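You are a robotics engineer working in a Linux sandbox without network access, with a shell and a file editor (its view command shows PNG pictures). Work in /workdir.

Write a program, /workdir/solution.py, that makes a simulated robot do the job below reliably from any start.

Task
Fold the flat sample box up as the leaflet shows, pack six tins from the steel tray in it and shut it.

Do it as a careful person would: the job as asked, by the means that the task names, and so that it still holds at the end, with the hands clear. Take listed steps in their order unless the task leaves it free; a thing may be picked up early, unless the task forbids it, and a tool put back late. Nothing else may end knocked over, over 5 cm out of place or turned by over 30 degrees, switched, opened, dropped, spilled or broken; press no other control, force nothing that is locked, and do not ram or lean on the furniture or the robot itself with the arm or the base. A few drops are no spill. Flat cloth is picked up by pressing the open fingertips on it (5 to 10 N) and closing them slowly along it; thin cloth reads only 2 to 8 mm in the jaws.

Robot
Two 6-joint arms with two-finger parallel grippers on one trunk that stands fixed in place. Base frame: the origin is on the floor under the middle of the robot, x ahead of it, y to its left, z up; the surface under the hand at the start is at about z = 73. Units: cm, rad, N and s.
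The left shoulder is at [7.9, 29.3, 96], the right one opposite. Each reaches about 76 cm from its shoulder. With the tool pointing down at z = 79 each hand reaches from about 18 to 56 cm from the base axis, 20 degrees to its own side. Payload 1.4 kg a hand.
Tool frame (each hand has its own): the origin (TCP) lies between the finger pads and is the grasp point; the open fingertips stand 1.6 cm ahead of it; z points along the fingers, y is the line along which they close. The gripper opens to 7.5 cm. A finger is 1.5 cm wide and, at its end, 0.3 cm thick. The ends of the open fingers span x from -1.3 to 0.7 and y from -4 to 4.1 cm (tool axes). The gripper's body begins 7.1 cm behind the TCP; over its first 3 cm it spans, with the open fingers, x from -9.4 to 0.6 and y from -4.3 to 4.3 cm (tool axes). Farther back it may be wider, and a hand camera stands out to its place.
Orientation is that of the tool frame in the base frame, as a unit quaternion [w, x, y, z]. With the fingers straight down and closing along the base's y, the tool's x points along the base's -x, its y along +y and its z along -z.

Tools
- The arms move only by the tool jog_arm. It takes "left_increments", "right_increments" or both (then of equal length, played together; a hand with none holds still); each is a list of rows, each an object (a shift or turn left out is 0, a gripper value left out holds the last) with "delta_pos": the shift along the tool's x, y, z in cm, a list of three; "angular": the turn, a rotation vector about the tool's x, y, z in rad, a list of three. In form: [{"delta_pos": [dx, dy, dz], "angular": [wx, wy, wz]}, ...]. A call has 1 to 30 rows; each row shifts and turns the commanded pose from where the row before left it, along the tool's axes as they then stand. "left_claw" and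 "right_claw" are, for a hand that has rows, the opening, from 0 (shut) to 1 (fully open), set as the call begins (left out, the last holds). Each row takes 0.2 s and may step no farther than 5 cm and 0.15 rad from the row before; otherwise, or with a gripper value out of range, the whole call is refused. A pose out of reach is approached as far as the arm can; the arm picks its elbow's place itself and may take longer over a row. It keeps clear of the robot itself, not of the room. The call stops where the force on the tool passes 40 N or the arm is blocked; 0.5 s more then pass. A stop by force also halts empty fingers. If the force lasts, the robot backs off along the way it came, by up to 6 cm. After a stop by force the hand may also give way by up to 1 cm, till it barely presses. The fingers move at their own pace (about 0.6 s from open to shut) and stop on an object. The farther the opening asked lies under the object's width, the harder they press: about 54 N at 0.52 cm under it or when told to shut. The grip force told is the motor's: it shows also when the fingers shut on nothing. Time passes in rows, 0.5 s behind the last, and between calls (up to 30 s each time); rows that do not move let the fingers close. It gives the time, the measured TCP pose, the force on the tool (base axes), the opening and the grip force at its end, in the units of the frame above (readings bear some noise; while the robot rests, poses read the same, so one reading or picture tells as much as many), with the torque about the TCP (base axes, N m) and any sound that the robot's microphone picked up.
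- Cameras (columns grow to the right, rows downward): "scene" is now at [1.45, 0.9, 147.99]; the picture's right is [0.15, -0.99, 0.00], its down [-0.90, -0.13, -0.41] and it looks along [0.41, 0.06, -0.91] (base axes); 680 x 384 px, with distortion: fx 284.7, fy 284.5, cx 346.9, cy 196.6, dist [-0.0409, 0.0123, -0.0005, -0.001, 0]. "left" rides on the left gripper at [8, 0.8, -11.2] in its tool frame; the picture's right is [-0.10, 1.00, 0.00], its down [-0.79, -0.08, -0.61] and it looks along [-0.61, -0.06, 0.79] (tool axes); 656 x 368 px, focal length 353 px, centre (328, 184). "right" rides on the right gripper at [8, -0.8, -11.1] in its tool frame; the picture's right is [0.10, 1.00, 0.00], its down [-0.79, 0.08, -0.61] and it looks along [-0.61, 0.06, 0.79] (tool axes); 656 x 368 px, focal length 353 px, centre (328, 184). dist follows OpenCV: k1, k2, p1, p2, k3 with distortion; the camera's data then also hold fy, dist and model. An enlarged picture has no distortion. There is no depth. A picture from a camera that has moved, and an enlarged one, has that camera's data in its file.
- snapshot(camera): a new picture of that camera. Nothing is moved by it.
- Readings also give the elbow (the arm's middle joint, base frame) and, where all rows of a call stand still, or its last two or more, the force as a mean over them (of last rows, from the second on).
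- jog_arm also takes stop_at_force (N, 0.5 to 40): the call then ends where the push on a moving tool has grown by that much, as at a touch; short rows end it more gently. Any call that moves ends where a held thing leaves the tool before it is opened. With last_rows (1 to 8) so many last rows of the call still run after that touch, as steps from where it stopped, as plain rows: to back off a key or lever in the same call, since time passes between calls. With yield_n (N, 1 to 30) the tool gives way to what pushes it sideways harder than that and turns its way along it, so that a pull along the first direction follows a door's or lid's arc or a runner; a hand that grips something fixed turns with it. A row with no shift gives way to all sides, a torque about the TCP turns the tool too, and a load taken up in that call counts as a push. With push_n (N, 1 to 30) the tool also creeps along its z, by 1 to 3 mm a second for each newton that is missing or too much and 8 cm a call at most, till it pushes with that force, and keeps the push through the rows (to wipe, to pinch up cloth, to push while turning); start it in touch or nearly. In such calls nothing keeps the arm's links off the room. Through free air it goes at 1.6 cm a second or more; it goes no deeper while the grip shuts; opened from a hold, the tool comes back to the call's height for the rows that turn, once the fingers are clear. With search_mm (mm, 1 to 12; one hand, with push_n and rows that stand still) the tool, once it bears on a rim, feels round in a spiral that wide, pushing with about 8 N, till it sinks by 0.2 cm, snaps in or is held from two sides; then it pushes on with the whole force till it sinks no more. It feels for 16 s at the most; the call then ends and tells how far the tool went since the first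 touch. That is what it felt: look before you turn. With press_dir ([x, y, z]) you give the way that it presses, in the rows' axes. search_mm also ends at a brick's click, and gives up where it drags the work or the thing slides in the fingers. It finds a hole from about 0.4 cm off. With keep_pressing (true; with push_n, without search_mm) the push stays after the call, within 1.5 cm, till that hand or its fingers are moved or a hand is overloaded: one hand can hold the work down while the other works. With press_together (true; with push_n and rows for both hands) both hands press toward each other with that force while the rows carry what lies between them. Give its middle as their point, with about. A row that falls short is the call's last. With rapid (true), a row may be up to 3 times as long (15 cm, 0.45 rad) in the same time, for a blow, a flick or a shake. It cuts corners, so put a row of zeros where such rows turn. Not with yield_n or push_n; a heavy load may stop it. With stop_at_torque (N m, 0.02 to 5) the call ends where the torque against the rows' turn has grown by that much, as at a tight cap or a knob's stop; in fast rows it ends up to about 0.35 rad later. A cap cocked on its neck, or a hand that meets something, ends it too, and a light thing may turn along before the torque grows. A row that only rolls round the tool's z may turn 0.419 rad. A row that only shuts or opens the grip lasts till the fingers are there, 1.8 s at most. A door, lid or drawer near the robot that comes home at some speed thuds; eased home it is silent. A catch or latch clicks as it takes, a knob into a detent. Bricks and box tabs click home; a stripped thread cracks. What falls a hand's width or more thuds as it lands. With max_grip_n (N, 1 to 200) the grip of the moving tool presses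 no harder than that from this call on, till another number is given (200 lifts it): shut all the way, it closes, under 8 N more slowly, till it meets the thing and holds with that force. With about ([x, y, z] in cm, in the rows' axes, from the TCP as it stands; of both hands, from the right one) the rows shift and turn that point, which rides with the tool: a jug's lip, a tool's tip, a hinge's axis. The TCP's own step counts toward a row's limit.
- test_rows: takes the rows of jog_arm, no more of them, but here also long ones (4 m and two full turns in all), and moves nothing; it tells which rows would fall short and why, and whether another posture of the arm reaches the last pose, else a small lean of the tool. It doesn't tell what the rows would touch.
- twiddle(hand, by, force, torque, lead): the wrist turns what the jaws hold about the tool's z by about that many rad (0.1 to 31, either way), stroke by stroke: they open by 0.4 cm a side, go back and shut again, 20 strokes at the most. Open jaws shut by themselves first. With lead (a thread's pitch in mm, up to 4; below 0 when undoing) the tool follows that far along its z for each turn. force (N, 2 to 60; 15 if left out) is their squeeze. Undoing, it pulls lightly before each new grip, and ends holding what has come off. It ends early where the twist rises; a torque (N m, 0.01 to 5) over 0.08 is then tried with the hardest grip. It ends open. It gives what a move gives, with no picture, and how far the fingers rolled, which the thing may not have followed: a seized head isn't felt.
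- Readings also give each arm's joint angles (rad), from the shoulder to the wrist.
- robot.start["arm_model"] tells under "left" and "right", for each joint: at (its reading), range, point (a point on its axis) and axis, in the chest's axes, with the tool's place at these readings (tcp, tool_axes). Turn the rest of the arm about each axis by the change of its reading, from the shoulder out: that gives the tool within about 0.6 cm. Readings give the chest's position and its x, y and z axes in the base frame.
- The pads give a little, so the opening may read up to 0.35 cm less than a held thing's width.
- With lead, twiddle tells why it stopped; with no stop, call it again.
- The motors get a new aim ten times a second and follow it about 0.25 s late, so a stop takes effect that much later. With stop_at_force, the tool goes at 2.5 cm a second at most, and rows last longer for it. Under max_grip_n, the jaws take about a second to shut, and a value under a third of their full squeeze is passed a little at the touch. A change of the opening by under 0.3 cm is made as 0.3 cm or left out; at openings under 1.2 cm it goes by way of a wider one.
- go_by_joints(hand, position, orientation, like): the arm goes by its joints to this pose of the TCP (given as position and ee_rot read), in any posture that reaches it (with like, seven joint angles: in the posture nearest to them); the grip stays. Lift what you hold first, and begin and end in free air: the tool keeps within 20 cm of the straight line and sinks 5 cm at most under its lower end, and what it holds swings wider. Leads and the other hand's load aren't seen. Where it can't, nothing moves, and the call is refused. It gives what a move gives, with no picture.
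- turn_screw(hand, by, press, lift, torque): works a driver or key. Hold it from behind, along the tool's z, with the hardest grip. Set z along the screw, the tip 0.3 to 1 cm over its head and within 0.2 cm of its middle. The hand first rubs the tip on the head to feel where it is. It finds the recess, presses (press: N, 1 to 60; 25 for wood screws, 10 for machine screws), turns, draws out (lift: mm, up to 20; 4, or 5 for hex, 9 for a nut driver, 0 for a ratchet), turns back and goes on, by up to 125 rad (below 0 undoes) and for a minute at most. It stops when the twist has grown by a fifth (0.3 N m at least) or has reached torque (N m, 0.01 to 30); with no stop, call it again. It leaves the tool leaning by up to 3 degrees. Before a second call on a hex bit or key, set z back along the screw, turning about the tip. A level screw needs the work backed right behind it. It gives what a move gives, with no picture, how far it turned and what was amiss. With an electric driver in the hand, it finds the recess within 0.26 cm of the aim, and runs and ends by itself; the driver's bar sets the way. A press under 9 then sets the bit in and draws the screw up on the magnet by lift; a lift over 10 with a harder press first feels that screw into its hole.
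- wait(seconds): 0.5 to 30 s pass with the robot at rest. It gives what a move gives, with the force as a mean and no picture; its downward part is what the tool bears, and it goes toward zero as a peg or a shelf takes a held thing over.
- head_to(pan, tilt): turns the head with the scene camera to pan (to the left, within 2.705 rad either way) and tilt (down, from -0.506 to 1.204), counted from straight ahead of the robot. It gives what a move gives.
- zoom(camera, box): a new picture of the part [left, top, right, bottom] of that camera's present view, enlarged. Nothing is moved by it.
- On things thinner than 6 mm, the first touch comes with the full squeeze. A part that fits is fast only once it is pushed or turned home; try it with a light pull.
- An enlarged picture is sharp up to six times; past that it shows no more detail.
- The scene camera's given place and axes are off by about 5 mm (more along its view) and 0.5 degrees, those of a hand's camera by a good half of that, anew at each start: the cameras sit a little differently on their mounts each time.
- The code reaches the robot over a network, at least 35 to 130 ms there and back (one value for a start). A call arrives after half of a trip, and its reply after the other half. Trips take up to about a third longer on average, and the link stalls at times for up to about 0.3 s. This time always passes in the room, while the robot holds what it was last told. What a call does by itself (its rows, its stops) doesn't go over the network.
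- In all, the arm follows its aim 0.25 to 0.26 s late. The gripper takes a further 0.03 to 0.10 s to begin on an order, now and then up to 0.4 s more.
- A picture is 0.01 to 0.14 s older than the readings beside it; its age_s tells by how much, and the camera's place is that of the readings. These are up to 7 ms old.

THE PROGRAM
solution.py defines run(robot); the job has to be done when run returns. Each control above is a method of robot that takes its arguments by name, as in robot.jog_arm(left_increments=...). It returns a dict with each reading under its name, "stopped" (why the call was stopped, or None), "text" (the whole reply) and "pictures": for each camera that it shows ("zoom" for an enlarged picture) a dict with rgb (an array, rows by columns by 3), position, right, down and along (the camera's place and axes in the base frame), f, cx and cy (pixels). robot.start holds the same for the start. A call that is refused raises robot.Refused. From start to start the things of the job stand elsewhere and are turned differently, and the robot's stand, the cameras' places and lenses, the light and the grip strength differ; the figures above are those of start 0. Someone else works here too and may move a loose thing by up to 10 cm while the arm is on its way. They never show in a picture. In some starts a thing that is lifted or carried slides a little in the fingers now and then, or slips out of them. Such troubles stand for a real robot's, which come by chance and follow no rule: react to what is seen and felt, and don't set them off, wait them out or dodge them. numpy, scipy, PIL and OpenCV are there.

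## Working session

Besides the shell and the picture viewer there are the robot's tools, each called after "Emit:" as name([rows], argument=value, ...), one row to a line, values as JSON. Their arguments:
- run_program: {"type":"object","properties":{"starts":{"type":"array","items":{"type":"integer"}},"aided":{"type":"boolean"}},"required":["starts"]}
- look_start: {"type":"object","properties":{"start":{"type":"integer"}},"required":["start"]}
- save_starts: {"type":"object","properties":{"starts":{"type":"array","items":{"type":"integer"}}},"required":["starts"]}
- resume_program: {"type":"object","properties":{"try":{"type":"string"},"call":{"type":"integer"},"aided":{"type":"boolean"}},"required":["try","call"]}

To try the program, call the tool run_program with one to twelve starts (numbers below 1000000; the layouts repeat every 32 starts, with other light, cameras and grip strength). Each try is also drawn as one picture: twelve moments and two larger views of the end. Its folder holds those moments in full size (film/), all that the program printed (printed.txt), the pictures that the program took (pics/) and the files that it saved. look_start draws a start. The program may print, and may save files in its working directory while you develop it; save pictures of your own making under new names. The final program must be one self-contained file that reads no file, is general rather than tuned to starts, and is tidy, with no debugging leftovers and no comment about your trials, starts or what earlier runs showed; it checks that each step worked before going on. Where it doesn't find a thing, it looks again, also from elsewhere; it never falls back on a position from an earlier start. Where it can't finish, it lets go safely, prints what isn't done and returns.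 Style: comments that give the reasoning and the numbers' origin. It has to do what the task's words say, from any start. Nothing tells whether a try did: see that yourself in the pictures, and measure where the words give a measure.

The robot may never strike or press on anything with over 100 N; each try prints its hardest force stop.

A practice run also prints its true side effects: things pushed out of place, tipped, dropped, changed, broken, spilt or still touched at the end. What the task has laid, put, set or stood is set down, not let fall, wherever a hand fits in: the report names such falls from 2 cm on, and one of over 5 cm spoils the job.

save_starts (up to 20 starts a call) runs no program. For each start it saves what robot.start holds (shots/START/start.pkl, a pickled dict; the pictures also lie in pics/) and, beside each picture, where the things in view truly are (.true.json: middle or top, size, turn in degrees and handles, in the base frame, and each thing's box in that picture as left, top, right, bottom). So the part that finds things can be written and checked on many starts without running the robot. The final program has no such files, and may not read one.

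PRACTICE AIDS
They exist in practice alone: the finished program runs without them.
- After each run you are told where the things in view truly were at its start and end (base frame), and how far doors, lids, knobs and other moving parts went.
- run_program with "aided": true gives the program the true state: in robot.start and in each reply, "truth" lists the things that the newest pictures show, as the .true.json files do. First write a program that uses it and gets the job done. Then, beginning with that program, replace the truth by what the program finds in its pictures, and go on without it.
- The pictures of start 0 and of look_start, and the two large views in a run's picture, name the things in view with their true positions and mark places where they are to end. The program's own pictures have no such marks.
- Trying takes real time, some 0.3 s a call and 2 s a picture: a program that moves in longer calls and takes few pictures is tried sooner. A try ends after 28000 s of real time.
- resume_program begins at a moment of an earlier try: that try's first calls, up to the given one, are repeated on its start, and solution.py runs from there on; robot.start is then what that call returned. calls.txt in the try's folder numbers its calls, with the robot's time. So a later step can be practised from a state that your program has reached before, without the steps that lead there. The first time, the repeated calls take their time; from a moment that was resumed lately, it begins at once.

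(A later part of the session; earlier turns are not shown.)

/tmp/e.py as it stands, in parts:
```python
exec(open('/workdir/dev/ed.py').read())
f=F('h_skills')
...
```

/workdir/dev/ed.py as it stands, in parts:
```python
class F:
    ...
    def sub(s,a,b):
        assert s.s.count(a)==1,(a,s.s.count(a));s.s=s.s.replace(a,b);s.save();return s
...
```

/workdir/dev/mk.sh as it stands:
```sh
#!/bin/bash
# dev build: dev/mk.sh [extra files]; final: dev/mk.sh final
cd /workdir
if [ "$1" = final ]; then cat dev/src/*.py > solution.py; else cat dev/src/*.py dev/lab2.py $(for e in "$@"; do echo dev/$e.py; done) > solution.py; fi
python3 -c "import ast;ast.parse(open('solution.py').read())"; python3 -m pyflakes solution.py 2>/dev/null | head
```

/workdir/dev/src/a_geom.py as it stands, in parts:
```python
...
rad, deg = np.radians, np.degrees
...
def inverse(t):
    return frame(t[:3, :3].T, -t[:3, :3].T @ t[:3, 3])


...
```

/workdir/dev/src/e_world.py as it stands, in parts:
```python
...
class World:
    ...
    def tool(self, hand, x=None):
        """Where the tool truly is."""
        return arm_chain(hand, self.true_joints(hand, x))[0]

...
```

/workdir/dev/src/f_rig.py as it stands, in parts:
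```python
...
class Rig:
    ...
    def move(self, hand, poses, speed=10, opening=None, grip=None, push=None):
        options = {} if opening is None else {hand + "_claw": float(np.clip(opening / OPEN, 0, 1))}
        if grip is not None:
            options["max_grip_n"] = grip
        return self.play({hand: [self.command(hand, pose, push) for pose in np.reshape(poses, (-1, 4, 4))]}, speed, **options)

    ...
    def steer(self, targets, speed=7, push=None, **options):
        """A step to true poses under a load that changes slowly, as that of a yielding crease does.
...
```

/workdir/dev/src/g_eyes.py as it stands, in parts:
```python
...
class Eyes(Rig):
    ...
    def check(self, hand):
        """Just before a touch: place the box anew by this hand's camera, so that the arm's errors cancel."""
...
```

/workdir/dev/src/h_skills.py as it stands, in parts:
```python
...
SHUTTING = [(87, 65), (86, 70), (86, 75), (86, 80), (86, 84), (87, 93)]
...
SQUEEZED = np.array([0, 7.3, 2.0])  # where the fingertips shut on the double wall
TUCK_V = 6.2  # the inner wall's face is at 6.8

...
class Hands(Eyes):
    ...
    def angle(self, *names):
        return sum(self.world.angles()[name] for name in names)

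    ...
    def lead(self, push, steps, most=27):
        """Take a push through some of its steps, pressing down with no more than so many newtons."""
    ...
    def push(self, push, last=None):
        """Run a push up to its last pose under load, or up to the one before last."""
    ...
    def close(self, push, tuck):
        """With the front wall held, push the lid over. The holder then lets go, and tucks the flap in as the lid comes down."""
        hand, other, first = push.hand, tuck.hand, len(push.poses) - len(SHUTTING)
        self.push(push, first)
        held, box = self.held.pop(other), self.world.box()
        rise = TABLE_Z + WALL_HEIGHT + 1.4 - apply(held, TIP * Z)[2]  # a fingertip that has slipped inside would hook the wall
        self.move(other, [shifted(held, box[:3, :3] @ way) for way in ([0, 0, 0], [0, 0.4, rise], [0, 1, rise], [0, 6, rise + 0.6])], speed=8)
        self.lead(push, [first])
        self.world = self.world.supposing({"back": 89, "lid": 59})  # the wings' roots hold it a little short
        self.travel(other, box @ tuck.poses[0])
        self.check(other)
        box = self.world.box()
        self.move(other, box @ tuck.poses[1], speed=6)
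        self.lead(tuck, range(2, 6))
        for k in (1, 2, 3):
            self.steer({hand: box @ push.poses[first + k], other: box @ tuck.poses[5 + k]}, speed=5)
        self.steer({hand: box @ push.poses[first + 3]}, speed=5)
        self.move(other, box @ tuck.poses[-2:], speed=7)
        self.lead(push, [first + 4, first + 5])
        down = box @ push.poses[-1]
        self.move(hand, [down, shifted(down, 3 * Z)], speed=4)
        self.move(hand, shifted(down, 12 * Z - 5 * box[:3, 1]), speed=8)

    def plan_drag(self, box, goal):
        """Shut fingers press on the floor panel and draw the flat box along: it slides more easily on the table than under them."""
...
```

```bash
cd /workdir; sed -n 372,486p dev/src/h_skills.py
```

```text
        return self.with_holder(box, pushes, WALL_TOP, DOUBLE_WALL)

    def plan_bend(self, box, top):
        """One hand takes the inner wall and bends it over, while the table bears the foot of the leaning front wall."""
        front, rest = self.angle("front"), self.angle("rim", "inner")
        low, after = min(front, 27), rest_after(top - YIELD)
        course = list(zip(np.linspace(front, low, 6), np.linspace(rest, top, 6))) + [(low + 10, (top + after) / 2), (44, after)]
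        points = {flip: (-2 * flip, RIM_V - 0.1 + TIP) for flip in (1, -1)}
        plans = self.gripping(box, "inner", Y, points, [{}] + [front_shape(*step, gripped=True) for step in course], 3.0, DOUBLE_WALL)
        return max(filter(None, plans), key=lambda plan: plan.merit, default=None)

    def plan_scoop(self, box):
        """Shut fingers go under the inner wall's lifted edge and push the front wall upright by it.

        The front crease has the longest lever, so it yields while the others only spring by 30 degrees.
        """
        front, rest = self.angle("front"), self.angle("rim", "inner")
        rising = [(angle, rest + 27) for angle in np.linspace(front + 8, 88, 5)]
        shapes = [{}] + [front_shape(*step) for step in rising + [(66, rest + 12), (40, rest - 4)]]
        options = [(first, last, flip, skew) for first in (-35, -45) for last in (-25, -35, -45) for flip in (1, -1) for skew in (0, 12, -12, 22, -22)]
        turns = np.array([[jaw_turn(box[:3, 1], first + share * (last - first), flip, skew) for share in (0, 0, 0.25, 0.5, 0.75, 1, 1, 1)]
                          for first, last, flip, skew in options])
        poses, stages, normals, cost = self.following(box, "inner", (0, 16.7), shapes, turns, [0] * len(shapes), touched=("rim", "front"))
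        cost += np.array([abs(skew) / 70 for *_, skew in options])
        # The edge is little over a centimetre up, so the tips go in along the table before they rise.
        poses, stages = np.insert(poses, 2, frame(p=-1.5 * box[:3, 1]) @ poses[:, 1], 1), [*stages[:2], *stages[1:]]
        return self.with_holder(box, [self.best_push(box, hand, poses, stages, normals[:1] + normals[:-2], cost) for hand in HANDS], points_on("floor"))

    def plan_roll(self, box):
        """Open jaws go astride the front wall: the outer fingertip stands it up, then the inner one takes the inner wall down.

        The ears stand a little proud. They would stick to an inner wall that met them
        while the front wall still rose, and be dragged inward till they block the fold.
        """
        rest = self.angle("rim", "inner")
        shapes = [{}] + [front_shape(front, max(bend, rest + 3)) for front, bend in ROLL]
        for shape in shapes[-4:]:  # by then the wall's top has pressed the ears down
            shape.update(SQUARE)
        shares = np.interp([rest] + [shape["rim"] + shape["inner"] for shape in shapes[1:]], (70, 80, 120, 158), (1, 0.78, 0.47, 0))
        skews, done = (0, 12, -12, 22, -22, 29, -29), self.folded(box, **front_shape(90, 180), **SQUARE)
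        pushes = []
        for first, last, flip in product((-45, -37), (0, -7), (1, -1)):
            leans = last + shares * (first - last)
            openings = [self.span(shape, lean) for shape, lean in zip(shapes[2:], leans[2:])]
            openings = [openings[0] + 0.6] * 2 + openings
            turns = np.array([[jaw_turn(box[:3, 1], lean, flip, skew) for lean in leans] for skew in skews])
            poses, stages, normals, _ = self.following(box, "inner", (0, 16.7), shapes, turns, openings, (-flip,), DOUBLE_WALL)
            upright = turns[:, -1]
            shut = frames_of(upright, apply(box, SQUEEZED) - TIP * upright[..., 2])
            drawn = frames_of(upright, shut[:, :3, 3] - 5.5 * upright[..., 2])
            poses = np.concatenate([poses, shut[:, None], drawn[:, None]], 1)
            stages += [Stage(1, done, DOUBLE_WALL), Stage(OPEN, done, DOUBLE_WALL)]
            cost = (first + 45) / 30 + abs(last) / 25 + np.abs(skews) / 70
            pushes += [self.best_push(box, hand, poses, stages, normals, cost) for hand in HANDS]
        return self.with_holder(box, pushes, points_on("floor"))

    def span(self, shape, lean):
        """The opening at which the outer fingertip touches the front wall, while the inner one bears on the inner wall."""
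        frames = self.folded(np.eye(4), **shape)
        across, normal = jaw_turn(Y, lean, 1, 0)[:, 1], frames["front"][:3, 2]
        return (apply(frames["front"], WALL_V * Y) - apply(frames["inner"], [0, 16.7, -0.15])) @ normal / (across @ normal)

    def plan_squeeze(self, box):
        """Jaws come down astride the double wall, upright, and can rock till they point outward."""
        options = [(along, flip, skew) for along in (0, 2, -2) for flip in (1, -1) for skew in (0, 12, -12, 22, -22)]
        turns = np.array([[jaw_turn(box[:3, 1], lean, flip, skew) for lean in (0, 0, 14, 0)] for _, flip, skew in options])
        points = apply(box, [SQUEEZED + along * X for along, _, _ in options])
        poses = frames_of(turns, points[:, None] - (TIP + np.array([[5.5], [0], [0], [5.5]])) * turns[..., 2])
        stages = [Stage(opening, self.folded(box), DOUBLE_WALL) for opening in (4, 4, 2, OPEN)]
        cost = np.array([abs(along) / 10 + abs(skew) / 50 for along, _, skew in options])
        plans = [self.best_push(box, hand, poses, stages, [Z], cost) for hand in HANDS]
        return max(filter(None, plans), key=lambda plan: plan.merit, default=None)

    def tin_tops(self):
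        """Places to hold the packed box while its back rises: a hand on the front wall would let it tip."""
        return np.array(self.room.packed) + TIN_HEIGHT / 2 * Z

    def plan_lift(self, box):
        """One hand takes the lid by its flap and raises the back wall by it.

        The flap is sprung to stay about upright, since the arm can't follow it as it leans.
        """
        course = [(0, 0, 77), (10, 9, 58), (25, 11, 48), (45, 11, 42), (65, 11, 33), (80, 11, 27), (91, 11, 22), (66, 5, 36), (40, -1, 48)]
        shapes = [{}] + [dict(zip(("back", "lid", "flap"), step)) for step in course if step[0] > min(self.angle("back"), 30) - 8]
        plans = self.gripping(box, "flap", -Y, dict.fromkeys((1, -1), (0, -30.3)), shapes, 3.4)
        for plan in filter(None, plans):  # the chain of panels is kept taut, or it would buckle at the lid's crease
            plan.poses[3:-2, :3, 3] += 0.6 * unit((plan.poses[3:-2, :3, 3] - NET["back"].pivot) * [0, 1, 1])
        return self.with_holder(box, plans, self.tin_tops())

    def lid_pushes(self, box, place, course):
        """Shut fingers push the lid, at a place along and from its crease, through a course of the back wall's and the lid's angles."""
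        shapes = [{}] + [{"back": back, "lid": lid} for back, lid in course]
        shares = np.interp([0] + [back + lid for back, lid in course], (100, 170), (0, 1))
        options = [(first, flip, skew) for first in (45, 52, 37) for flip in (1, -1) for skew in (0, 15, -15, 30, -30)]
        turns = np.array([[jaw_turn(box[:3, 1], first + share * (30 - first), flip, skew) for share in shares] for first, flip, skew in options])
        poses, stages, normals, cost = self.following(box, "lid", (place[0], -RIM_V - place[1]), shapes, turns, [0] * len(shapes), touched=("flap",), care=0.01)
        cost += np.array([abs(skew) / 70 + abs(45 - first) / 30 for first, _, skew in options])
        return [self.best_push(box, hand, poses, stages, normals, cost) for hand in HANDS]

    def plan_close(self, box):
        """One hand pushes the lid shut; the other holds the front wall till the wings have entered, and then tucks the flap in."""
        angles = self.world.angles()
        course = [(angles["back"] + share * (89 - angles["back"]), max(lid, angles["lid"])) for share, lid in ((0.33, 5), (0.66, 11), (1, 17), (1, 35), (1, 50))]
        best = None
        for along in (-2.5, 0):
            for push in filter(None, self.lid_pushes(box, (along, 8.5), course + SHUTTING)):
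                first = Push(push.merit, push.hand, push.poses[:-len(SHUTTING)], push.stages[:-len(SHUTTING)], None)
                held, tuck = self.with_holder(box, [first], WALL_TOP, DOUBLE_WALL), self.plan_tuck(box, push, along)
                if held and tuck and (best is None or push.merit + tuck.merit > best[0]):
                    best = push.merit + tuck.merit, (push, held[1], tuck)

    def plan_tuck(self, box, push, middle):
        """The flat of an upright finger bends the flap in by its edge, and guides it down behind the front wall.
```

```bash
cd /workdir; cat dev/src/f_rig.py
```

```text
# ---------------------------------------------------------------- moving and looking
class Trouble(Exception):
    """A step did not go as it should."""


class Jam(Trouble):
    """The card resists more than a crease does."""


class Overload(Trouble):
    """The robot has stopped because the force on a tool read over 40 N."""


def shifted(pose, by):
    return frame(pose[:3, :3], pose[:3, 3] + by)


def between(a, b, share):
    turn = rot(share * rotvec(a[:3, :3].T @ b[:3, :3]))
    return frame(a[:3, :3] @ turn, a[:3, 3] + share * (b[:3, 3] - a[:3, 3]))


def gap_between(a, b):
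    """Distance and angle between two poses."""
    return np.linalg.norm(b[:3, 3] - a[:3, 3]), np.linalg.norm(rotvec(a[:3, :3].T @ b[:3, :3]))


def read_pose(reply, hand):
    return frame(Rotation.from_quat(np.roll(reply[hand + "_ee_rot"], -1)).as_matrix(), reply[hand + "_position"])


STIFFNESS = np.array([300.0, 380.0, 290.0, 13.0, 11.0, 12.0])  # N m per rad
GIVE = 0.01  # cm per N that pads and gears give, unseen by the readings
TIN_GRIP = np.array([-0.25, 0, 0.9])  # where a tin's axis crosses the pads
# Where the hands wait: high, and out of the head camera's way.
PARKED = {"left": frame(axes(-Z, [-1, -0.3, 0]), [30, 38, 99]), "right": frame(axes(-Z, -X), [32, -46, 99])}


class Rig:
    """The robot's calls in terms of true poses, and the world model kept up with them."""

    def __init__(self, robot):
        self.robot, self.world = robot, World()
        self.last = robot.start
        self.world.note_readings(self.last)
        self.aim = {hand: read_pose(self.last, hand) for hand in HANDS}  # as commanded
        self.room = Room()
        self.held = {}  # the true poses of hands that hold the box
        self.carrying = {}  # for a hand that has a tin: where it took it
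        self.claw = dict.fromkeys(HANDS, 1.0)  # as commanded
        self.clicks = 0
        self.random = np.random.default_rng(0)

    def call(self, name, **arguments):
        try:
            reply = getattr(self.robot, name)(**arguments)
        except self.robot.Refused as refusal:
            raise Trouble(f"{name} was refused: {refusal}") from refusal
        self.clicks += sum(line.count("click") for line in reply["text"].split("heard:")[1:])
        if "left_position" in reply:
            self.last = reply
            self.world.note_readings(reply)
        return reply

    def command(self, hand, pose, push=None, at=None):
        """What to command for the tool to be at this pose while it pushes with a force at a point."""
        if push is None:
            return self.world.reading_for(hand, pose)
        reading = self.world.reading_for(hand, shifted(pose, GIVE * push))
        q = arm_angles(hand, reading)[0]
        unloaded, points, joint_axes = arm_chain(hand, q)
        at = apply(pose, TIP * Z) if at is None else at
        torque = np.sum(joint_axes * np.cross(at - points, push), 1) / 100
        return arm_chain(hand, q + torque / STIFFNESS)[0] @ inverse(unloaded) @ reading

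    def play(self, paths, speed, resumes=3, **options):
        """Run through commanded poses, both hands in step, at about speed cm/s."""
        paths = {hand: [self.aim[hand], *path] for hand, path in paths.items()}
        legs = max(map(len, paths.values())) - 1
        rows = {hand: [path[0]] for hand, path in paths.items()}
        for leg in range(legs):
            ends = {hand: (path[min(leg, len(path) - 1)], path[min(leg + 1, len(path) - 1)]) for hand, path in paths.items()}
            shift, turn = np.max([gap_between(*pair) for pair in ends.values()], 0)
            count = int(max(1, np.ceil(max(shift, 8 * turn) / (0.2 * speed)), np.ceil(max(shift / 4.5, turn / 0.14))))
            for hand, pair in ends.items():
                rows[hand] += [between(*pair, (k + 1) / count) for k in range(count)]
        total = max(map(len, rows.values())) - 1
        self.claw = {hand: options.get(hand + "_claw", claw) for hand, claw in self.claw.items()}
        for first in range(0, total, 30):
            steps = {hand + "_increments": [{"delta_pos": d[:3, 3].tolist(), "angular": rotvec(d[:3, :3]).tolist()}
                                            for d in (inverse(a) @ b for a, b in zip(poses[first:first + 30], poses[first + 1:]))]
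                     for hand, poses in rows.items()}
            reply = self.call("jog_arm", **steps, **options)
            cut_short = reply["stopped"] or "out of reach" in reply["text"]
            for hand in rows:
                self.aim[hand] = read_pose(reply, hand) if cut_short else rows[hand][min(first + 30, total)]
            # The robot takes card that touches both open jaws for a held thing, and stops where it comes free.
            freed = re.search(r"row (\d+) \((\w+) hand\): the held thing left", reply["text"])
            if freed and self.claw[freed[2]] > 0 and resumes:
                return self.play({hand: poses[first + int(freed[1]):] for hand, poses in rows.items()}, 1.05 * speed, resumes - 1, **options)
            if cut_short:
                reason = reply["stopped"] or "a pose was out of reach"
                raise (Overload if "force on the tool" in reason else Trouble)(reason)
        return reply

    def move(self, hand, poses, speed=10, opening=None, grip=None, push=None):
        options = {} if opening is None else {hand + "_claw": float(np.clip(opening / OPEN, 0, 1))}
        if grip is not None:
            options["max_grip_n"] = grip
        return self.play({hand: [self.command(hand, pose, push) for pose in np.reshape(poses, (-1, 4, 4))]}, speed, **options)

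    def set_jaws(self, hand, opening, grip=None, rows=3):
        options = {hand + "_claw": float(np.clip(opening / OPEN, 0, 1)), **({} if grip is None else {"max_grip_n": grip})}
        return self.play({hand: [self.aim[hand]] * rows}, 10, **options)

    def force(self, hand):
        return np.array(self.last[hand + "_wrist_force"])

    def bear_down(self, hand, pose, at, force, split=None):
        """Press on something level, by feel. Gives the pose at which the tool just bears.

        With split (a level direction and a distance), both open fingertips are
        to bear: the hand is rocked till the load lies that far from between them.
        """
        _, points, joint_axes = arm_chain(hand, arm_angles(hand, pose)[0])
        levers = np.cross(joint_axes, at - points)
        stiffness = np.linalg.inv(levers.T @ (levers / STIFFNESS[:, None]) / 100 + GIVE * np.eye(3))[2, 2]
        # The tips must stick before the joints are commanded to take a load, or they would stray.
        for sink in 3 / stiffness + np.arange(8) * max(0.2, 5 / stiffness):
            self.move(hand, shifted(pose, -sink * Z), speed=3)
            if self.force(hand)[2] > 6:
                break
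        else:
            raise Trouble("nothing to press on")
        sink, rock, step = sink - (self.force(hand)[2] - 1) / stiffness, 0.0, 0.0
        axis, most = np.cross(split[0], Z) if split else X, 1.0
        for _ in range(6):
            seated = shifted(turn_about(at, rock * axis) @ pose, -sink * Z)
            self.play({hand: [self.command(hand, seated, -force * Z, at)]}, 4)
            felt = self.force(hand)[2] - 1
            off = 100 * (self.last[hand + "_moment"] @ axis) / max(felt, 8) - split[1] if split else 0.0
            # Once both tips bear, a degree moves the load from one to the other, so the steps halve.
            most /= 2 if off * step < 0 else 1
            # Beyond the table's edge the second tip never bears; 2.4 degrees put it well below the card.
            step = 0.0 if -2 < off < 0.8 else np.clip(rock + rad(most) * np.sign(off), -0.07, 0.042) - rock
            if abs(felt - force) < 4 and abs(step) < 0.003:
                break
            sink += np.clip((force - felt) / stiffness, -0.4, 0.4) - 0.25 * OPEN * min(step, 0)
            rock += step
        return seated

    def steer(self, targets, speed=7, push=None, **options):
        """A step to true poses under a load that changes slowly, as that of a yielding crease does.

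        Each joint is commanded as far beyond its goal as it last trailed its command.
        """
        paths = {}
        for hand, pose in targets.items():
            trail = arm_angles(hand, self.aim[hand])[0] - arm_angles(hand, read_pose(self.last, hand))[0]
            reading = self.command(hand, pose, (push or {}).get(hand))
            q = arm_angles(hand, reading)[0]
            paths[hand] = [arm_chain(hand, q + trail)[0] @ inverse(arm_chain(hand, q)[0]) @ reading]
        return self.play(paths, speed, **options)

    def here(self, hand):
        """The true pose at which the tool is meant to rest."""
        return self.world.pose_for(hand, self.aim[hand])

    def balls(self, hand):
        return arm_balls(hand, self.world.tool(hand), self.world.true_joints(hand), self.world.opening[hand])

    def route(self, hand, goal, opening):
        """The shortest clear way, as poses with the room round each: straight in the joints, by way of a place near each end."""
        ends = np.array([self.here(hand), goal])
        stage = Stage(opening, self.world.frames(), other=self.balls(OTHER[hand]))
        tight = self.room.clearance(hand, ends, arm_angles(hand, ends)[0], stage)

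        def line(a, b, pitch):
            """Poses so many radians apart, and the room round each."""
            q = np.linspace(a, b, 2 + int(np.abs(b - a).max() / pitch))[1:]
            poses = np.array([arm_chain(hand, angles)[0] for angles in q])
            return poses, self.room.clearance(hand, poses, q, stage)

        def clear(a, b):
            # A quick test, then one so fine that no fingertip slips through a panel. Close to a tight end the way may be tight too.
            return all(np.all(room >= (tight - 0.15 + 0.12 * cdist(poses[:, :3, 3], ends[:, :3, 3])).min(1).clip(None, 0.3))
                       for poses, room in (line(a, b, pitch) for pitch in (0.1, 0.025)))

        def aside(pose, q):
            """Joint angles for places higher up, drawn back and aside that can be reached from this one."""
            inward = unit((arm_base(hand) - pose[:3, 3]) * [1, 1, 0])
            shifts = [height * (Z + share * inward) for height in (0, 6, 12, 20) for share in (0, 0.6)]
            shifts += [height * Z + way for height in (0, 5) for way in (-5 * pose[:3, 2], -10 * pose[:3, 2], 7 * X, -7 * X, 7 * Y, -7 * Y)]
            vias, room = self.room.reach(hand, frames_of(pose[:3, :3], pose[:3, 3] + np.array(shifts[2:])))
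            return [via for via in vias[room > 0.06] if clear(q, via)]

        def scattered(pose, q):
            """The same for the roomiest of many random postures: near a joint's limit, the hand has to turn to get out."""
            poses = np.array([arm_chain(hand, via)[0] for via in q + self.random.normal(0, 0.22, (400, 6))])
            vias, room = self.room.reach(hand, poses)
            poses, vias = poses[room > 0.06], vias[room > 0.06]
            vias = vias[np.argsort(-self.room.clearance(hand, poses, vias, stage))]
            return list(islice((via for via in vias[:120] if clear(q, via)), 12))

        def ways():
            start, end = q = arm_angles(hand, ends)[0]
            yield q
            for around in (aside, scattered):
                firsts, lasts = ([angles, *around(pose, angles)] for pose, angles in zip(ends, q))
                for middle in ([], [arm_angles(hand, PARKED[hand])[0]]):
                    found = [np.array([start, a, *middle, b, end]) for a in firsts for b in lasts]
                    yield from sorted(found, key=lambda way: np.linalg.norm(np.diff(way, axis=0), axis=1).sum())[::1 + len(found) // 150]

        for q in ways():
            legs = [(a, b) for a, b in zip(q, q[1:]) if np.any(a != b)]
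            if all(clear(a, b) for a, b in sorted(legs, key=lambda leg: -np.abs(leg[0] - leg[1]).max())):
                return [step for a, b in legs for step in zip(*line(a, b, 0.025))]
        return None

    def travel(self, hand, goal, opening=None):
        present = self.world.opening[hand]
        way = self.route(hand, goal, present if opening is None else opening)
        if way is None:
            raise Trouble(f"no clear way for the {hand} hand")
        rows = [self.here(hand)] * (3 if opening is not None and opening < present - 1 else 1)  # the jaws narrow first
        # The arm cuts corners by up to half a row, so the rows are short where there is little room.
        for pose, room in way[:-1]:
            shift, turn = gap_between(rows[-1], pose)
            if max(shift, 30 * turn) > np.clip(1 + room, 1.5, 3.2):
                rows.append(pose)
        self.move(hand, [*rows[1:], goal], speed=22, opening=opening, grip=None if opening is None else 200)
        # In free air the tool follows within 0.5 cm; more means that a stop has changed the robot's command.
        shift, turn = gap_between(self.aim[hand], read_pose(self.last, hand))
        if shift > 0.7 or turn > 0.03:
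            self.aim[hand] = read_pose(self.last, hand)
            self.move(hand, goal)

    def unhold(self, hand):
        if hand in self.held:
            pose = self.held.pop(hand)
            self.move(hand, [pose, shifted(pose, 3 * Z)], speed=8)

    def draw_back(self, hand, pose):
        """Withdraw by 5 cm: along the fingers and up, or as nearly so as the arm can."""
        inward = unit((arm_base(hand) - pose[:3, 3]) * [1, 1, 0])
        ends = [shifted(pose, 5 * unit(way)) for way in (0.4 * Z - pose[:3, 2], -pose[:3, 2], Z, Z + 0.6 * inward, Z - 0.6 * inward, Z + 1.5 * inward)]
        self.move(hand, max(ends, key=lambda end: min(self.room.reach(hand, end)[1], 0.05)), speed=7)

    def park(self, hand):
        """Take a hand out of the way. Where the model knows no clear way from it, it first draws back."""
        self.unhold(hand)
        for _ in range(4):
            here = self.here(hand)
            if gap_between(here, PARKED[hand])[0] < 3:
                return
            with suppress(Trouble):
                if self.route(hand, PARKED[hand], self.world.opening[hand]) is not None:
                    return self.travel(hand, PARKED[hand])
                self.draw_back(hand, here)
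        raise Trouble(f"no clear way to park the {hand} hand")
```

```bash
cd /workdir; cat dev/src/g_eyes.py; cat dev/lab2.py
```

```text
HEAD_POSES = [(-0.2, 1.1), (0.25, 1.0), (-0.55, 0.95)]  # pan and tilt; the first shows box and tray alike
TIN_COUNT = 6
# The lid's wings come down to 8.7 cm from the middle and its flap to v = 5.9. These spots
# keep about a centimetre from them and between the tins, and more between the rows for a finger.
SPOTS = np.array([[u, v, CARD + TIN_HEIGHT / 2] for v in (-3.3, 2.6) for u in (5.55, 0, -5.55)])
CLEAR_LID = 0.55  # the score from which a round patch is taken for a tin
CLEARLY = 6  # the lead in score by which one reading of a picture must beat another


class Eyes(Rig):
    """Looks that tell where things are and what a step has done to the card."""

    def __init__(self, robot):
        super().__init__(robot)
        self.shapes = [{}]  # what the creases may have become since the last look, the likeliest first
        self.calibrated, self.worked = set(), set()  # hands and creases
        self.head = None
        self.first_sight = None  # the head's first view, and the box's pose in it
        self.world.put_box(frame(rot(Z * rad(BEST_PLACE[2])), [*BEST_PLACE[:2], TABLE_Z]), 20)  # that is: anywhere

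    def snap(self, camera):
        return self.masked(camera, self.call("snapshot", camera=camera)["pictures"][camera])

    def zoom(self, wide, points):
        """An enlarged part of the head's view that shows these points."""
        pixels = wide.project(points, self.world.camera(wide))
        low, high = np.clip([pixels.min(0) - 12, pixels.max(0) + 12], 0, wide.size)
        return self.masked("scene", self.call("zoom", camera="scene", box=[*map(int, low), *map(int, high)])["pictures"]["zoom"])

    def masked(self, camera, picture):
        """A view in which the robot's plate and the tins in the box and in the hand hide the card."""
        view = self.world.view(camera, picture)
        view.bare = view.hidden.copy()
        if camera == "scene":
            view.hide(box_corners((5, PLATE_FRONT), (-45, 45), (PLATE_TOP,)), self.world.camera(view), grow=2)
        tins = [apply(self.world.box(), middle) for middle in self.room.packed]
        for middle in tins + [apply(self.world.tool(hand), TIN_GRIP) for hand in self.carrying]:
            view.hide(Drum(middle).corners(), self.world.camera(view), grow=4)
        return view

    def expect(self, shape, *others):
        """The creases are about to be bent. They may end in this shape, short of it, beyond it or in one of the others."""
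        now = self.world.angles()
        self.worked.update(shape)
        count = 1 + int(max(abs(angle - now[name]) for name, angle in shape.items()) / 15)
        self.shapes = [{name: now[name] + share * (angle - now[name]) for name, angle in shape.items()}
                       for share in (*np.linspace(1, 0, count + 1), 1 + 1 / count)] + list(others)

    def weigh(self, view, worlds):
        """The world that explains a view best, and whether it does so clearly. In a tie the first wins."""
        fits = [world.fit(view) for world in worlds]
        fits[0].score += CLEARLY / 2
        best = max(fits, key=lambda fit: fit.score)
        return best, not any(fit.differs(best) and fit.score > best.score - CLEARLY for fit in fits)

    def check(self, hand):
        """Just before a touch: place the box anew by this hand's camera, so that the arm's errors cancel."""
        view, box = self.snap(hand), self.world.box()
        usual, slack, nudged = (self.world.supposing({}, box, shift, wander=1.5) for shift in (0.6, 0.3, 2.0))
        fit = usual.fit(view)
        if not fit.sure:  # the arm may be farther off than usual, or the box, unless it is held
            slack.doubt(hand + "_play", SLACK)
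            others = [world.fit(view) for world in ([slack] if self.held else [slack, nudged])]
            fit = max(fit, *others, key=lambda fit: (fit.good, fit.score))
        if fit.good:
            self.world = fit.world
            moved, turned = gap_between(box, self.world.box())
            if moved > 2.5 or turned > rad(7):
                raise Trouble("the box has moved")
            return view
        # Some views show few edges; then it must do that the green is about where it should be.
        card, wrong = self.world.silhouette(view)
        if wrong > (0.3 if self.held else 0.15) * card + 6:
            raise Trouble("the box is not as it was")
        return view

    def look(self, hand):
        """See what a step has done: by this hand's camera if that leaves no doubt, else by the head's."""
        fit, clear = self.weigh(self.snap(hand), [self.world.supposing(shape, self.world.box(), 1.0) for shape in self.shapes])
        if fit.good and clear:
            self.world, self.shapes = fit.world, [{}]
        else:
            self.survey()

    def survey(self):
        """With both hands out of the way, find the box and all else anew by the head's camera."""
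        for hand in HANDS:
            self.park(hand)
        found = False
        for pan, tilt in HEAD_POSES:
            if self.head != (pan, tilt):
                self.call("head_to", pan=pan, tilt=tilt)
                self.head = pan, tilt
                self.world.doubt("scene_mount", [0.1] * 6)
            wide = self.snap("scene")
            close = self.place_box(wide)
            if close:
                found = True
                self.room.standing = find_standing(wide, self.world.camera(wide), self.world.frames()) or self.room.standing
                # The edge is sought before the box comes near it, but with all that is known of the camera by now.
                first, box = self.first_sight = self.first_sight or (wide, self.world.box())
                self.room.put_edge(find_table_edge(first, self.world.camera(first), box))
                if self.count_tins(wide, close) >= TIN_COUNT:
                    return
        if not found:
            raise Trouble("the box is not to be seen")

    def place_box(self, wide):
        """Find the box by its outline, then its pose and shape by its edges in an enlarged view. Gives that view, or None."""
        before = self.world
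        placed = [find_box(wide, before.camera(wide), {**before.angles(), **shape}, before.box(), np.arange(-64, 65, 4))
                  for shape in self.shapes]
        worlds = [before.supposing(shape, pose, 0.8) for shape, (pose, _) in zip(self.shapes, placed)]
        areas = np.array([area for _, area in placed])
        self.world = worlds[areas.argmax()]
        likely = [world for world, area in zip(worlds, areas) if area >= areas.max() - 0.12 * abs(areas.max())]
        close = self.zoom(wide, np.vstack([place_cuts(world.frames(), slice(None))[0] for world in likely]))
        fit = self.weigh(close, worlds)[0]
        for name in sorted(self.worked):  # a crease whose panels aren't where they should be may stand at any angle
            if fit.doubts(name):
                others = [fit.world.supposing({name: angle}, fit.world.box()).fit(close) for angle in range(-10, 141, 15)]
                best = max(others, key=lambda other: other.score)
                fit = best if best.score > fit.score + CLEARLY else fit
        self.world = fit.world if fit.good else before
        if not fit.good:
            return None
        self.shapes = [{}]
        return close

    def count_tins(self, wide, close):
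        """Note which tins are packed, which are loose, and where the tray stands. Gives their number."""
        box, room = self.world.box(), self.room
        if self.world.angles()["back"] > 20:  # the raised lid hides them, and they are all in by then
            return TIN_COUNT

        def outside(at):
            return NET["floor"].outside(apply(inverse(box), at))

        def free(at):  # the leaflet's white may look like a label
            return outside(at) > 0 and all(slab.outside(at) > 3 for slab in room.standing)

        def search(view, height, points, margin, pitch):
            corner = np.min(points, 0)[:2] - margin
            return find_tins(view, self.world.camera(view), TABLE_Z + height + TIN_HEIGHT, corner, np.max(points, 0)[:2] + margin - corner, pitch)

        def tidy(at):
            """A tin must leave room for the wings and the flap and, till the last is in, for its neighbours."""
            spot = SPOTS[cdist([at], SPOTS).argmin()] if tins else np.clip(at, SPOTS.min(0), SPOTS.max(0))
            return np.all(np.abs(spot - at)[:2] < [1.15, 1.3])

        found = [(at, score) for at, score in search(close, CARD, apply(box, SPOTS), 6, 0.12) if outside(at) < -1.8]
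        # The wide view misses tins in shadow, so the tray and the places where tins stood are enlarged in any case.
        rough = [*([] if room.tray is None else apply(room.tray, TRAY_SLOTS)), *room.loose]
        margin = 6 if rough and self.head == HEAD_POSES[0] else 16  # the tins on the tray stand up to 15 cm apart
        rough = list(filter(free, rough + [at for at, _ in search(wide, TRAY_FLOOR, [[room.edge, -60], [75, 50]], 0, 0.2)]))
        while rough:
            near = np.linalg.norm(np.subtract(rough, rough[0]), axis=1) < 20
            group, rough = np.array(rough)[near], list(np.array(rough)[~near])
            view = self.zoom(wide, np.vstack([group + margin * way for way in (X, -X, Y, -Y)]))
            found += [(at, score) for at, score in search(view, TRAY_FLOOR, group, margin + 3, 0.12)
                      if free(at) and all(np.linalg.norm(at - other) > 3 for other, _ in found)]
        found = [at for at, score in sorted(found, key=lambda entry: -entry[1])[:TIN_COUNT] if score > CLEAR_LID]
        tins, inside = [at for at in found if outside(at) > 0], [apply(inverse(box), at) for at in found if outside(at) < 0]
        tray, count = find_tray(tins, room.tray)
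        if count > max(1, len(tins) - 2):
            room.put_tray(tray)
        on_tray = [bool(room.tray_parts) and room.tray_parts[0].outside(at) < 0 for at in tins]
        tins = [at if on else at - TRAY_FLOOR * Z for at, on in zip(tins, on_tray)]
        # A tin that was felt in the jaws till it stood in the box is there, even if shadow hides it.
        unseen = [old for old in room.packed if all(np.linalg.norm(old - at) > 3 for at in inside)]
        room.packed = list(filter(tidy, inside)) + unseen[:TIN_COUNT - len(found)]
        room.loose = tins + [apply(box, at) for at in inside if not tidy(at)]
        return len(room.packed) + len(room.loose)

    def calibrate(self, hand):
        """Learn an arm's and its camera's errors from three views of the box, as unlike as the arm allows."""
        turns, seen = leanings((0, 18, 36), 8, 12), []
        targets = apply(self.world.box(), [[0, 0, 0], [-6, 6, 0], [-6, -6, 0]])
        poses = frames_of(turns, targets[:, None] - turns @ apply(LENS[hand], 29 * Z)).reshape(-1, 4, 4)
        q, room = arm_angles(hand, poses)
        keep = (room > 0.25) & (poses[:, 2, 3] > TABLE_Z + 11)  # till then the tips may be 2.5 cm off
        poses, q = poses[keep], q[keep] * [1, 1, 1, 1, 1, 0.6]
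        clear = self.room.spare(hand, poses[:, None], [Stage(OPEN, self.world.frames(), other=self.balls(OTHER[hand]))]) > 1.5
        poses, q, before = poses[clear], q[clear], self.world
        for _ in range(min(3, len(poses))):
            merit = cdist(q, seen).min(1) if seen else -np.abs(q[:, 5]) / 2
            k = np.argmax(merit - 0.8 * slant(poses[:, :3, :3]) + self.random.uniform(0, 0.15, len(q)))
            self.travel(hand, poses[k], OPEN)
            view, world = self.snap(hand), self.world
            # The errors may be beyond one fit's reach, so it begins from several guesses.
            guesses = self.random.multivariate_normal(world.x, world.cov, 8)
            fit = max((world.fit(view, guess) for guess in (world.x, *guesses)), key=lambda fit: fit.score)
            if not fit.good or len(fit.found) < 0.75 * len(fit.expected):
                self.world = before
                raise Trouble(f"the {hand} hand's camera does not see the box as the head's did")
            self.world = fit.world
            seen.append(q[k])
        self.room.offsets[hand] = rad(self.world.x[SLOT[hand + "_offset"]])
        over = frame(axes(-Z, -X), self.world.box()[:3, 3] + [-3, 8 - 8 * SIGN[hand], 4])
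        self.room.astray[hand] = apply(self.world.reading_for(hand, over), -8 * Z) - apply(over, -8 * Z)
        self.calibrated.add(hand)

    def approach(self, hand, place, opening):
        """Take a hand to a pose given in the box frame, with the other out of the way unless it holds, and look from there."""
        if OTHER[hand] not in self.held:
            self.park(OTHER[hand])
        self.unhold(hand)
        if hand not in self.calibrated:
            self.calibrate(hand)
        self.travel(hand, self.world.box() @ place, opening)
        self.check(hand)

import pickle,time,base64,zlib,traceback
np.set_printoptions(precision=2,suppress=True,linewidth=250)
SHORT={'right side':'near','left side':'far','right front ear':'near front ear','right back ear':'near back ear','left front ear':'far front ear','left back ear':'far back ear','front wall':'front','wall top':'rim','inner wall':'inner','back wall':'back','lid':'lid','lid flap':'flap','right lid wing':'near wing','left lid wing':'far wing'}
LOG=open('log.txt','w');NC=[0];SNAP={};LOOKS=[];TRUTH={};T0=time.time();STEP=[0]
def log(*a): print(NC[0],*a,file=LOG,flush=True)
def ff(v,n=1): return ','.join('%.*f'%(n,x) for x in np.ravel(v))
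def sh(k): return k.replace(' front ear','F').replace(' back ear','B').replace(' wing','W')
def wrap(cls,name):
    def deco(f):
        old=getattr(cls,name);setattr(cls,name,lambda s,*a,**k:f(old,s,*a,**k))
    return deco
def state(s): return {k:v for k,v in s.__dict__.items() if k not in('robot','last','first_sight') and not callable(v)}
@wrap(Rig,'call')
def _(old,s,name,**kw):
    try: r=old(s,name,**kw)
    finally: NC[0]+=1
    if r.get('truth') and r.get('pictures'):
        tr=r['truth'];TRUTH['a']={SHORT.get(t['name'][16:],t['name']):t['now'] for t in tr if 'now' in t}
        for t in tr:
            if t['name']=='flat sample box': TRUTH['b']=[*t['centre'][:2],(t['yaw']+360)%360-180]
    ex=[l for l in r['text'].split('\n') if l and not l.startswith(('left_','right_','chest','head','t:')) and 'allow a turn' not in l and 'so far' not in l]
    if ex and (name=='jog_arm' or 'heard' in r['text']): log('TEXT',ex)
    return r
@wrap(Rig,'play')
def _(old,s,paths,speed,*a,**kw):
    try: return old(s,paths,speed,*a,**kw)
    finally:
        for h in paths:
            r=s.last;B=s.world.box();T=inverse(B)@s.world.tool(h);R=B[:3,:3]
            log(h[0],'tip',ff(apply(T,TIP*Z)),'z',ff(T[:3,2],2),'e',ff((read_pose(r,h)[:3,3]-s.aim[h][:3,3])@R),'F',ff(np.array(r[h+'_wrist_force'])@R,0),'M',ff(np.array(r[h+'_moment'])@R,2),'w',r[h+'_grip_width'],round(r[h+'_gripper_force']))
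FITS=[]
@wrap(World,'fit')
def _(old,s,*a,**k):
    f=old(s,*a,**k);FITS.append(f);return f
@wrap(Eyes,'masked')
def _(old,s,camera,picture):
    LOOKS.append((NC[0],camera,{k:v for k,v in picture.items() if k!='rgb'},pickle.dumps(state(s)),dict(TRUTH)));return old(s,camera,picture)
def tell(s,tag):
    w=s.world;a=w.angles();t=TRUTH.get('a',{});f=[f for f in FITS if f.world is w] or FITS[-1:]
    rv=[g.score for g in FITS if f and g.differs(f[-1])]
    log(tag,*['%s%d/%d w%d/%d s%d%s'%('' if f.good else 'BAD ',len(f.found),len(f.expected),f.wrong,f.card,f.score,' r%d'%max(rv) if rv else '') for f in f[-1:]],'box',ff(w.x[SLOT['box']][[0,1,5]]),ff(TRUTH.get('b',[])),
        ' '.join('%s=%.0f%s'%(sh(k),a[k],'/%.0f'%t[k] if k in t else '') for k in a if abs(a[k])>1.5 or abs(t.get(k,0))>1.5));FITS.clear()
def told(name,tag):
    @wrap(Eyes,name)
    def _(old,s,*a,**k):
        if FITS and name=='place_box': tell(s,'UNSURE')
        try: return old(s,*a,**k)
        finally:
            if FITS: tell(s,tag+' '+(a[0][0] if isinstance(a[0],str) else ''))
told('check','check');told('look','LOOK');told('place_box','SURVEY');told('calibrate','CAL')
@wrap(Eyes,'count_tins')
def _(old,s,*a):
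    n=old(s,*a);r=s.room
    log('TINS',n,'edge %.1f'%r.edge,'tray',None if r.tray is None else ff([*r.tray[:2,3],deg(yaw_of(r.tray))%180],0),'stand',[ff([*k.outline.min(0),*k.outline.max(0)],0) for k in r.standing],'loose',len(r.loose),'packed',[ff(p[:2]) for p in r.packed]);return n
def say(p):
    if isinstance(p,Pinch): return '%s %s along %s flip %d skew %d back %.1f top %.0f'%(p.name,p.hand,p.along,p.flip,p.skew,p.back,p.top)
    if isinstance(p,Push): return '%s m%.1f z %s'%(p.hand,p.merit,ff(p.poses[1][:3,2]))
    if isinstance(p,np.ndarray): return 'at '+ff(p[:3,3],0)+' z '+ff(p[:3,2]) if p.ndim==2 else ff(p)
    if isinstance(p,list): return ' '.join('%s:%s'%(ff(q[0][:2],0),''.join(sorted({k[0][0] for k in q[1]}))) for q in p)
    return ' | '.join(map(say,p)) if isinstance(p,tuple) else str(p)
@wrap(Hands,'arrange')
def _(old,s,planner):
    p=old(s,planner);log('PLAN',say(p));return p
for nm in('drag','slide'):
    @wrap(Hands,nm)
    def _(old,s,h,p,goal,nm=nm):
        log('PLAN',nm,h,say(p),'to',ff([*goal[:2,3],deg(yaw_of(goal))]));return old(s,h,p,goal)
@wrap(Packer,'take_tin')
def _(old,s,tin,h,pick):
    log('PLAN take',h,ff(tin),'z',ff(pick[:3,2],2),'y',ff(pick[:3,1],2));r=old(s,tin,h,pick);log('TAKEN',ff(r,2));return r
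@wrap(Packer,'tins_near')
def _(old,s,view,middle,reach,*k):
    r=old(s,view,middle,reach,*k);log('SEEN',reach,[ff(a-middle,2) for a in r]);return r
@wrap(Packer,'set_tin')
def _(old,s,h,inside,spot,place):
    log('PLAN set',h,ff(spot),'z',ff(place[:3,2],2),'y',ff(place[:3,1],2));old(s,h,inside,spot,place);log('SET',ff(s.room.packed[-1],2))
@wrap(Job,'pursue')
def _(old,s,what,attempt,*a):
    def att():
        SNAP[NC[0]]=pickle.dumps((state(s),what,s.first_sight and s.room.edge));log('STEP',what,'t=%d real=%d'%(s.last['t'],time.time()-T0))
        if len(SNAP)%5==0: dump()
        if time.time()-T0>CAP: raise Unfinished('time cap')
        try: attempt()
        except Trouble as e: log('TROUBLE',e,[f.name for f in traceback.extract_tb(e.__traceback__) if f.name not in('_','<lambda>','att')]);raise
    if STOP and what.startswith(STOP): raise Unfinished('stop')
    return old(s,what,att,*a)
STOP=None;CAP=3900
def dump(): pickle.dump(SNAP,open('snap.pkl','wb'));pickle.dump(LOOKS,open('looks.pkl','wb'))
for c in (World,Room,Slab,Drum): c.__module__='solmod'
import sys,types
sys.modules['solmod']=types.ModuleType('solmod');sys.modules['solmod'].__dict__.update(World=World,Room=Room,Slab=Slab,Drum=Drum)
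_run=run
def run(robot):
    if 'RESUME' in globals():
        d,what,edge=pickle.loads(zlib.decompress(base64.b64decode(RESUME[1])));NC[0]=RESUME[0]
        @wrap(Job,'__init__')
        def _(old,s,robot): old(s,robot);s.__dict__.update(d);s.first_sight=True
        @wrap(Job,'steps')
        def _(old,s):
            st=old(s);s.first_sight=None;return st[[x[0] for x in st].index(what):]
        globals()['find_table_edge']=lambda *a:edge
    try: _run(robot)
    finally: log('END real=%d'%(time.time()-T0));dump()
```

```bash
cd /workdir; sed -n 232,256p dev/src/h_skills.py; cat dev/ed.py; cat dev/g.sh; cat dev/h.sh; ls runs | tail -20; cat dev/off.py
```

```text
        tips = finger_edges(0)
        heights = turns[:, 2] @ tips.T
        bearing = heights < heights.min(1, keepdims=True) + 0.02
        lowest = bearing @ tips / bearing.sum(1, keepdims=True)
        turns, lowest = turns[lowest[:, 2] > 1.5], lowest[lowest[:, 2] > 1.5]
        down = frames_of(turns, points[:, None] - np.einsum("cij,cj->ci", turns, lowest)).reshape(-1, 4, 4)
        cost = np.arccos(-down[:, 2, 2].clip(-1, 1)) + 0.04 * np.repeat(away, len(turns))
        poses = np.repeat(down[:, None], len(stages) + 1, 1)
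        poses[:, 0, 2, 3] += 3
        poses[:, len(stages) + 1 - len(moves):, :3, 3] += np.reshape(moves, (-1, 3)) @ box[:3, :3].T
        lying = [name for name in NET if all(stage.frames[name][2, 2] > 0.999 for stage in stages)]
        found = self.choose(hand, poses, [Stage(0, stage.frames, ("table", "tin", *lying, *touched), stage.other) for stage in stages[:1] + stages], cost)
        return found and (found[0], inverse(box) @ down[found[1]])

    def hold(self, hand, place, force):
        """Press the card on the table with shut fingers, at a pose given in the box frame, unless they do so already."""
        if hand in self.held and np.less(gap_between(self.held[hand], self.world.box() @ place), (1.2, 0.1)).all():
            return
        self.unhold(OTHER[hand])
        self.approach(hand, shifted(place, 3 * Z), 0)
        pose = self.world.box() @ place
        self.move(hand, shifted(pose, 0.5 * Z), speed=7)
        self.held[hand] = self.bear_down(hand, pose, apply(pose, TIP * Z), force)

    def following(self, box, name, point, shapes, turns, openings, sides=(1, -1), touched=(), care=0.03):
class F:
    def __init__(s,name): s.p='/workdir/dev/src/'+name+'.py';s.s=open(s.p).read()
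    def sub(s,a,b):
        assert s.s.count(a)==1,(a,s.s.count(a));s.s=s.s.replace(a,b);s.save();return s
    def cut(s,a,b,new):
        i=s.s.index(a);j=s.s.index(b,i) if b else len(s.s);s.s=s.s[:i]+new+s.s[j:];s.save();return s
    def save(s): open(s.p,'w').write(s.s)
#!/bin/bash
# dev/g.sh RUN [from] [to] [regex]
d=/workdir/runs/$1; [ -d $d ] || d=$(ls -d /workdir/runs/$1* | tail -1); awk -v a=${2:-0} -v b=${3:-99999} '$1>=a&&$1<=b' $d/log.txt | grep -E "${4:-PLAN|LOOK|SURVEY|UNSURE|TEXT|TROUBLE|CAL|BAD|TINS|END}" | cut -c1-${W:-220}
#!/bin/bash
# dev/h.sh RUN stepRegex [regex] : from the first such step on; D = angles to drop
n=$(grep -E "STEP $2" /workdir/runs/$1/log.txt | head -1 | cut -d' ' -f1)
W=600 /workdir/dev/g.sh $1 $n ${TO:-9999} "${3:-.}" | sed -E "s/ (${D:-(far|near)(B|W|F)?|front|rim|inner})=[-0-9\/]*//g; s/ M [-0-9.,]*//; s/ tip / /; s/\(the readings.*//; s/; the commanded.*//" | cut -c1-${C:-170}
068_start29
068_start31
069_start35
069_start36
069_start39
069_start48
069_start52
069_start53
069_start56
069_start58
069_start59
069_start60
069_start61
069_start63
070_start48
fk16
fk21
fk28
fk4
fk7
# offline: load a job state. usage: exec(open('/workdir/dev/off.py').read()); s=load('058_start11',321)
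import sys,pickle,types,os,glob
os.chdir('/tmp')
src=''.join(open(f).read() for f in sorted(glob.glob('/workdir/dev/src/*.py')))+open('/workdir/dev/lab2.py').read()
exec(src,globals())
Job.setbacks=0;Job.whim=np.zeros(6)
def load(run,call):
    d,what,edge=pickle.loads(pickle.load(open('/workdir/runs/%s/snap.pkl'%run,'rb'))[call])
    s=Job.__new__(Job);s.top_bent=False;s.__dict__.update(d);return s
def worst(s,hand,pose,stage):
    q=arm_angles(hand,pose)[0];b=arm_balls(hand,pose,q,stage.opening);out=[]
    for name,p in NET.items():
        g=np.where(ON_FINGER&(name in stage.touched),9,p.distance(apply(inverse(stage.frames[name]),b)))-RADII-KEEP;out.append((round(g.min(),2),name,int(g.argmin())))
    for name,sl in [('thing',k) for k in s.room.obstacles()]+[('table',s.room.table),('plate',ROBOT_BODY[0])]:
        g=sl.distance(b)-RADII-KEEP
        if name=='plate': g=np.where(ON_HAND,g,99)
        if name=='table' and 'table' in stage.touched: g=np.where(ON_FINGER,9,g)
        out.append((round(g.min(),2),name,int(g.argmin())))
    return [(float(a),n,(np.round(HAND_BALLS[k,[0,2,5]],1).tolist() if k<len(HAND_BALLS) else 'link')) for a,n,k in sorted(out)[:2]]
def why(s,n=3,holder=False):
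    old=s.choose
    def choose(hand,poses,stages,cost,batch=250):
        r=old(hand,poses,stages,cost,batch)
        if holder or stages[0].other is None:
            q,room=s.room.reach(hand,poses);ok=np.flatnonzero(room.min(1)>0.05);print(hand,'reachable',len(ok),'of',len(poses),'result',r)
            if not len(ok): k=room.min(1).argmax();print('   best room',room[k].round(2),'q',q[k,room[k].argmin()].round(2))
            for i in ok[np.argsort(cost[ok])[:n]]:
                sp=np.array([s.room.spare(hand,poses[[i]][:,[j]],[st])[0] for j,st in enumerate(stages)]);j=sp.argmin()
                print('  ',i,round(cost[i],2),np.round(poses[i,1,:3,2],2),np.round(poses[i,1,:3,0],2),np.round(sp,1),j,worst(s,hand,poses[i,j],stages[j]))
        return r
    s.choose=choose
def at(run,call):
    L=pickle.load(open('/workdir/runs/%s/looks.pkl'%run,'rb'))
    l=[l for l in L if l[0]==call][0];s=Job.__new__(Job);s.__dict__.update(pickle.loads(l[3]));return s
def look_at(run,call):
    "state before the look at this call, and its view"
    d='/workdir/runs/%s/'%run;L=pickle.load(open(d+'looks.pkl','rb'))
    pics=sorted(glob.glob(d+'pics/*.png'),key=lambda f:int(os.path.basename(f).split('_')[0]));pics=[p for p in pics if int(os.path.basename(p).split('_')[0])>0]
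    k=[i for i,l in enumerate(L) if l[0]==call][0];n,cam,pic,st,T=L[k]
    s=Job.__new__(Job);s.__dict__.update(pickle.loads(st));img=cv2.imread(pics[k])
    return s,s.masked(cam,dict(pic,rgb=img[...,::-1].copy())),img,T
def draw(s,view,img,world=None,col=(0,0,255)):
    w=world or s.world;idx,px,_=visible_cuts(view,w.camera(view),w.frames())
    for p in px: cv2.circle(img,tuple(map(int,p)),2,col,-1)
    return img
def fs(f): return '%s%d/%d w%d/%d s%d '%('' if f.good else 'BAD ',len(f.found),len(f.expected),f.wrong,f.card,f.score)+' '.join('%s=%.0f'%(sh(k),v) for k,v in f.world.angles().items() if k in ('back','lid','flap'))
def sil(s,view,img,world=None):
    w=world or s.world;pose,frames=w.camera(view),w.frames()
    px=np.mgrid[4:view.size[0]:8,4:view.size[1]:8].reshape(2,-1).T;px=px[view.shows(px)]
    card=np.isfinite(first_panel_hit(frames,pose[:3,3],view.onto_plane(px,pose,TABLE_Z)));g=view.green(px[None])[0]
    img=np.clip(255*(img/255.)**0.6,0,255).astype(np.uint8)
    for p,c,k in zip(px,card,g):
        if c!=k: cv2.circle(img,tuple(map(int,p)),2,(0,0,255) if c else (255,0,0),-1)
    return img
```

```bash
cd /workdir; cat > dev/t.py <<'EOF'
exec(open('/workdir/dev/ed.py').read())
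h=F('h_skills')
h.sub('''        self.check(other)
        box = self.world.box()
        self.move(other, box @ tuck.poses[1], speed=6)
        self.lead(tuck, range(2, 6))
        for k in (1, 2, 3):
            self.steer({hand: box @ push.poses[first + k], other: box @ tuck.poses[5 + k]}, speed=5)
        self.steer({hand: box @ push.poses[first + 3]}, speed=5)
        self.move(other, box @ tuck.poses[-2:], speed=7)
        self.lead(push, [first + 4, first + 5])
''','''        self.check(other)
        box = self.world.box()
        # The flap is in only for the lid's last 15 degrees, so the rest of the push is reckoned from where the lid is seen to stand.
        short = np.clip(sum(SHUTTING[0]) - self.angle("back", "lid"), -3, 10)
        push.poses[first:, :3, 3] += (inverse(box) @ self.world.tool(hand) - push.poses[first])[:3, 3] + LID_LEVER * rad(short) * push.normals[first:]
        self.lead(push, [first])
        self.move(other, box @ tuck.poses[1], speed=6)
        self.lead(tuck, range(2, 6))
        for k in (1, 2, 3):
            self.steer({hand: box @ push.poses[first + k], other: box @ tuck.poses[5 + k]}, speed=5)
        self.lead(push, [first + 3, first + 4])
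        self.move(other, box @ tuck.poses[-2:], speed=7)
        self.lead(push, [first + 5])
''')
h.sub('(along, 8.5), course','(along, LID_LEVER), course')
h.sub("TUCK_V = 6.2  # the inner wall's face is at 6.8","TUCK_V = 6.0  # how far in the flap's edge is bent; the inner wall's face is at 6.8\nLID_LEVER = 8.5  # how far from its crease the lid is pushed")
EOF
python3 dev/t.py; dev/mk.sh resume spy2; cat dev/res.py
```

```text
# python3 dev/res.py run call -> dev/resume.py
import pickle,sys,glob,zlib,base64
d=pickle.load(open(glob.glob('/workdir/runs/%s*/snap.pkl'%sys.argv[1])[0],'rb'))[int(sys.argv[2])]
open('/workdir/dev/resume.py','w').write('RESUME=(%s,%r)\n'%(sys.argv[2],base64.b64encode(zlib.compress(d))))
```

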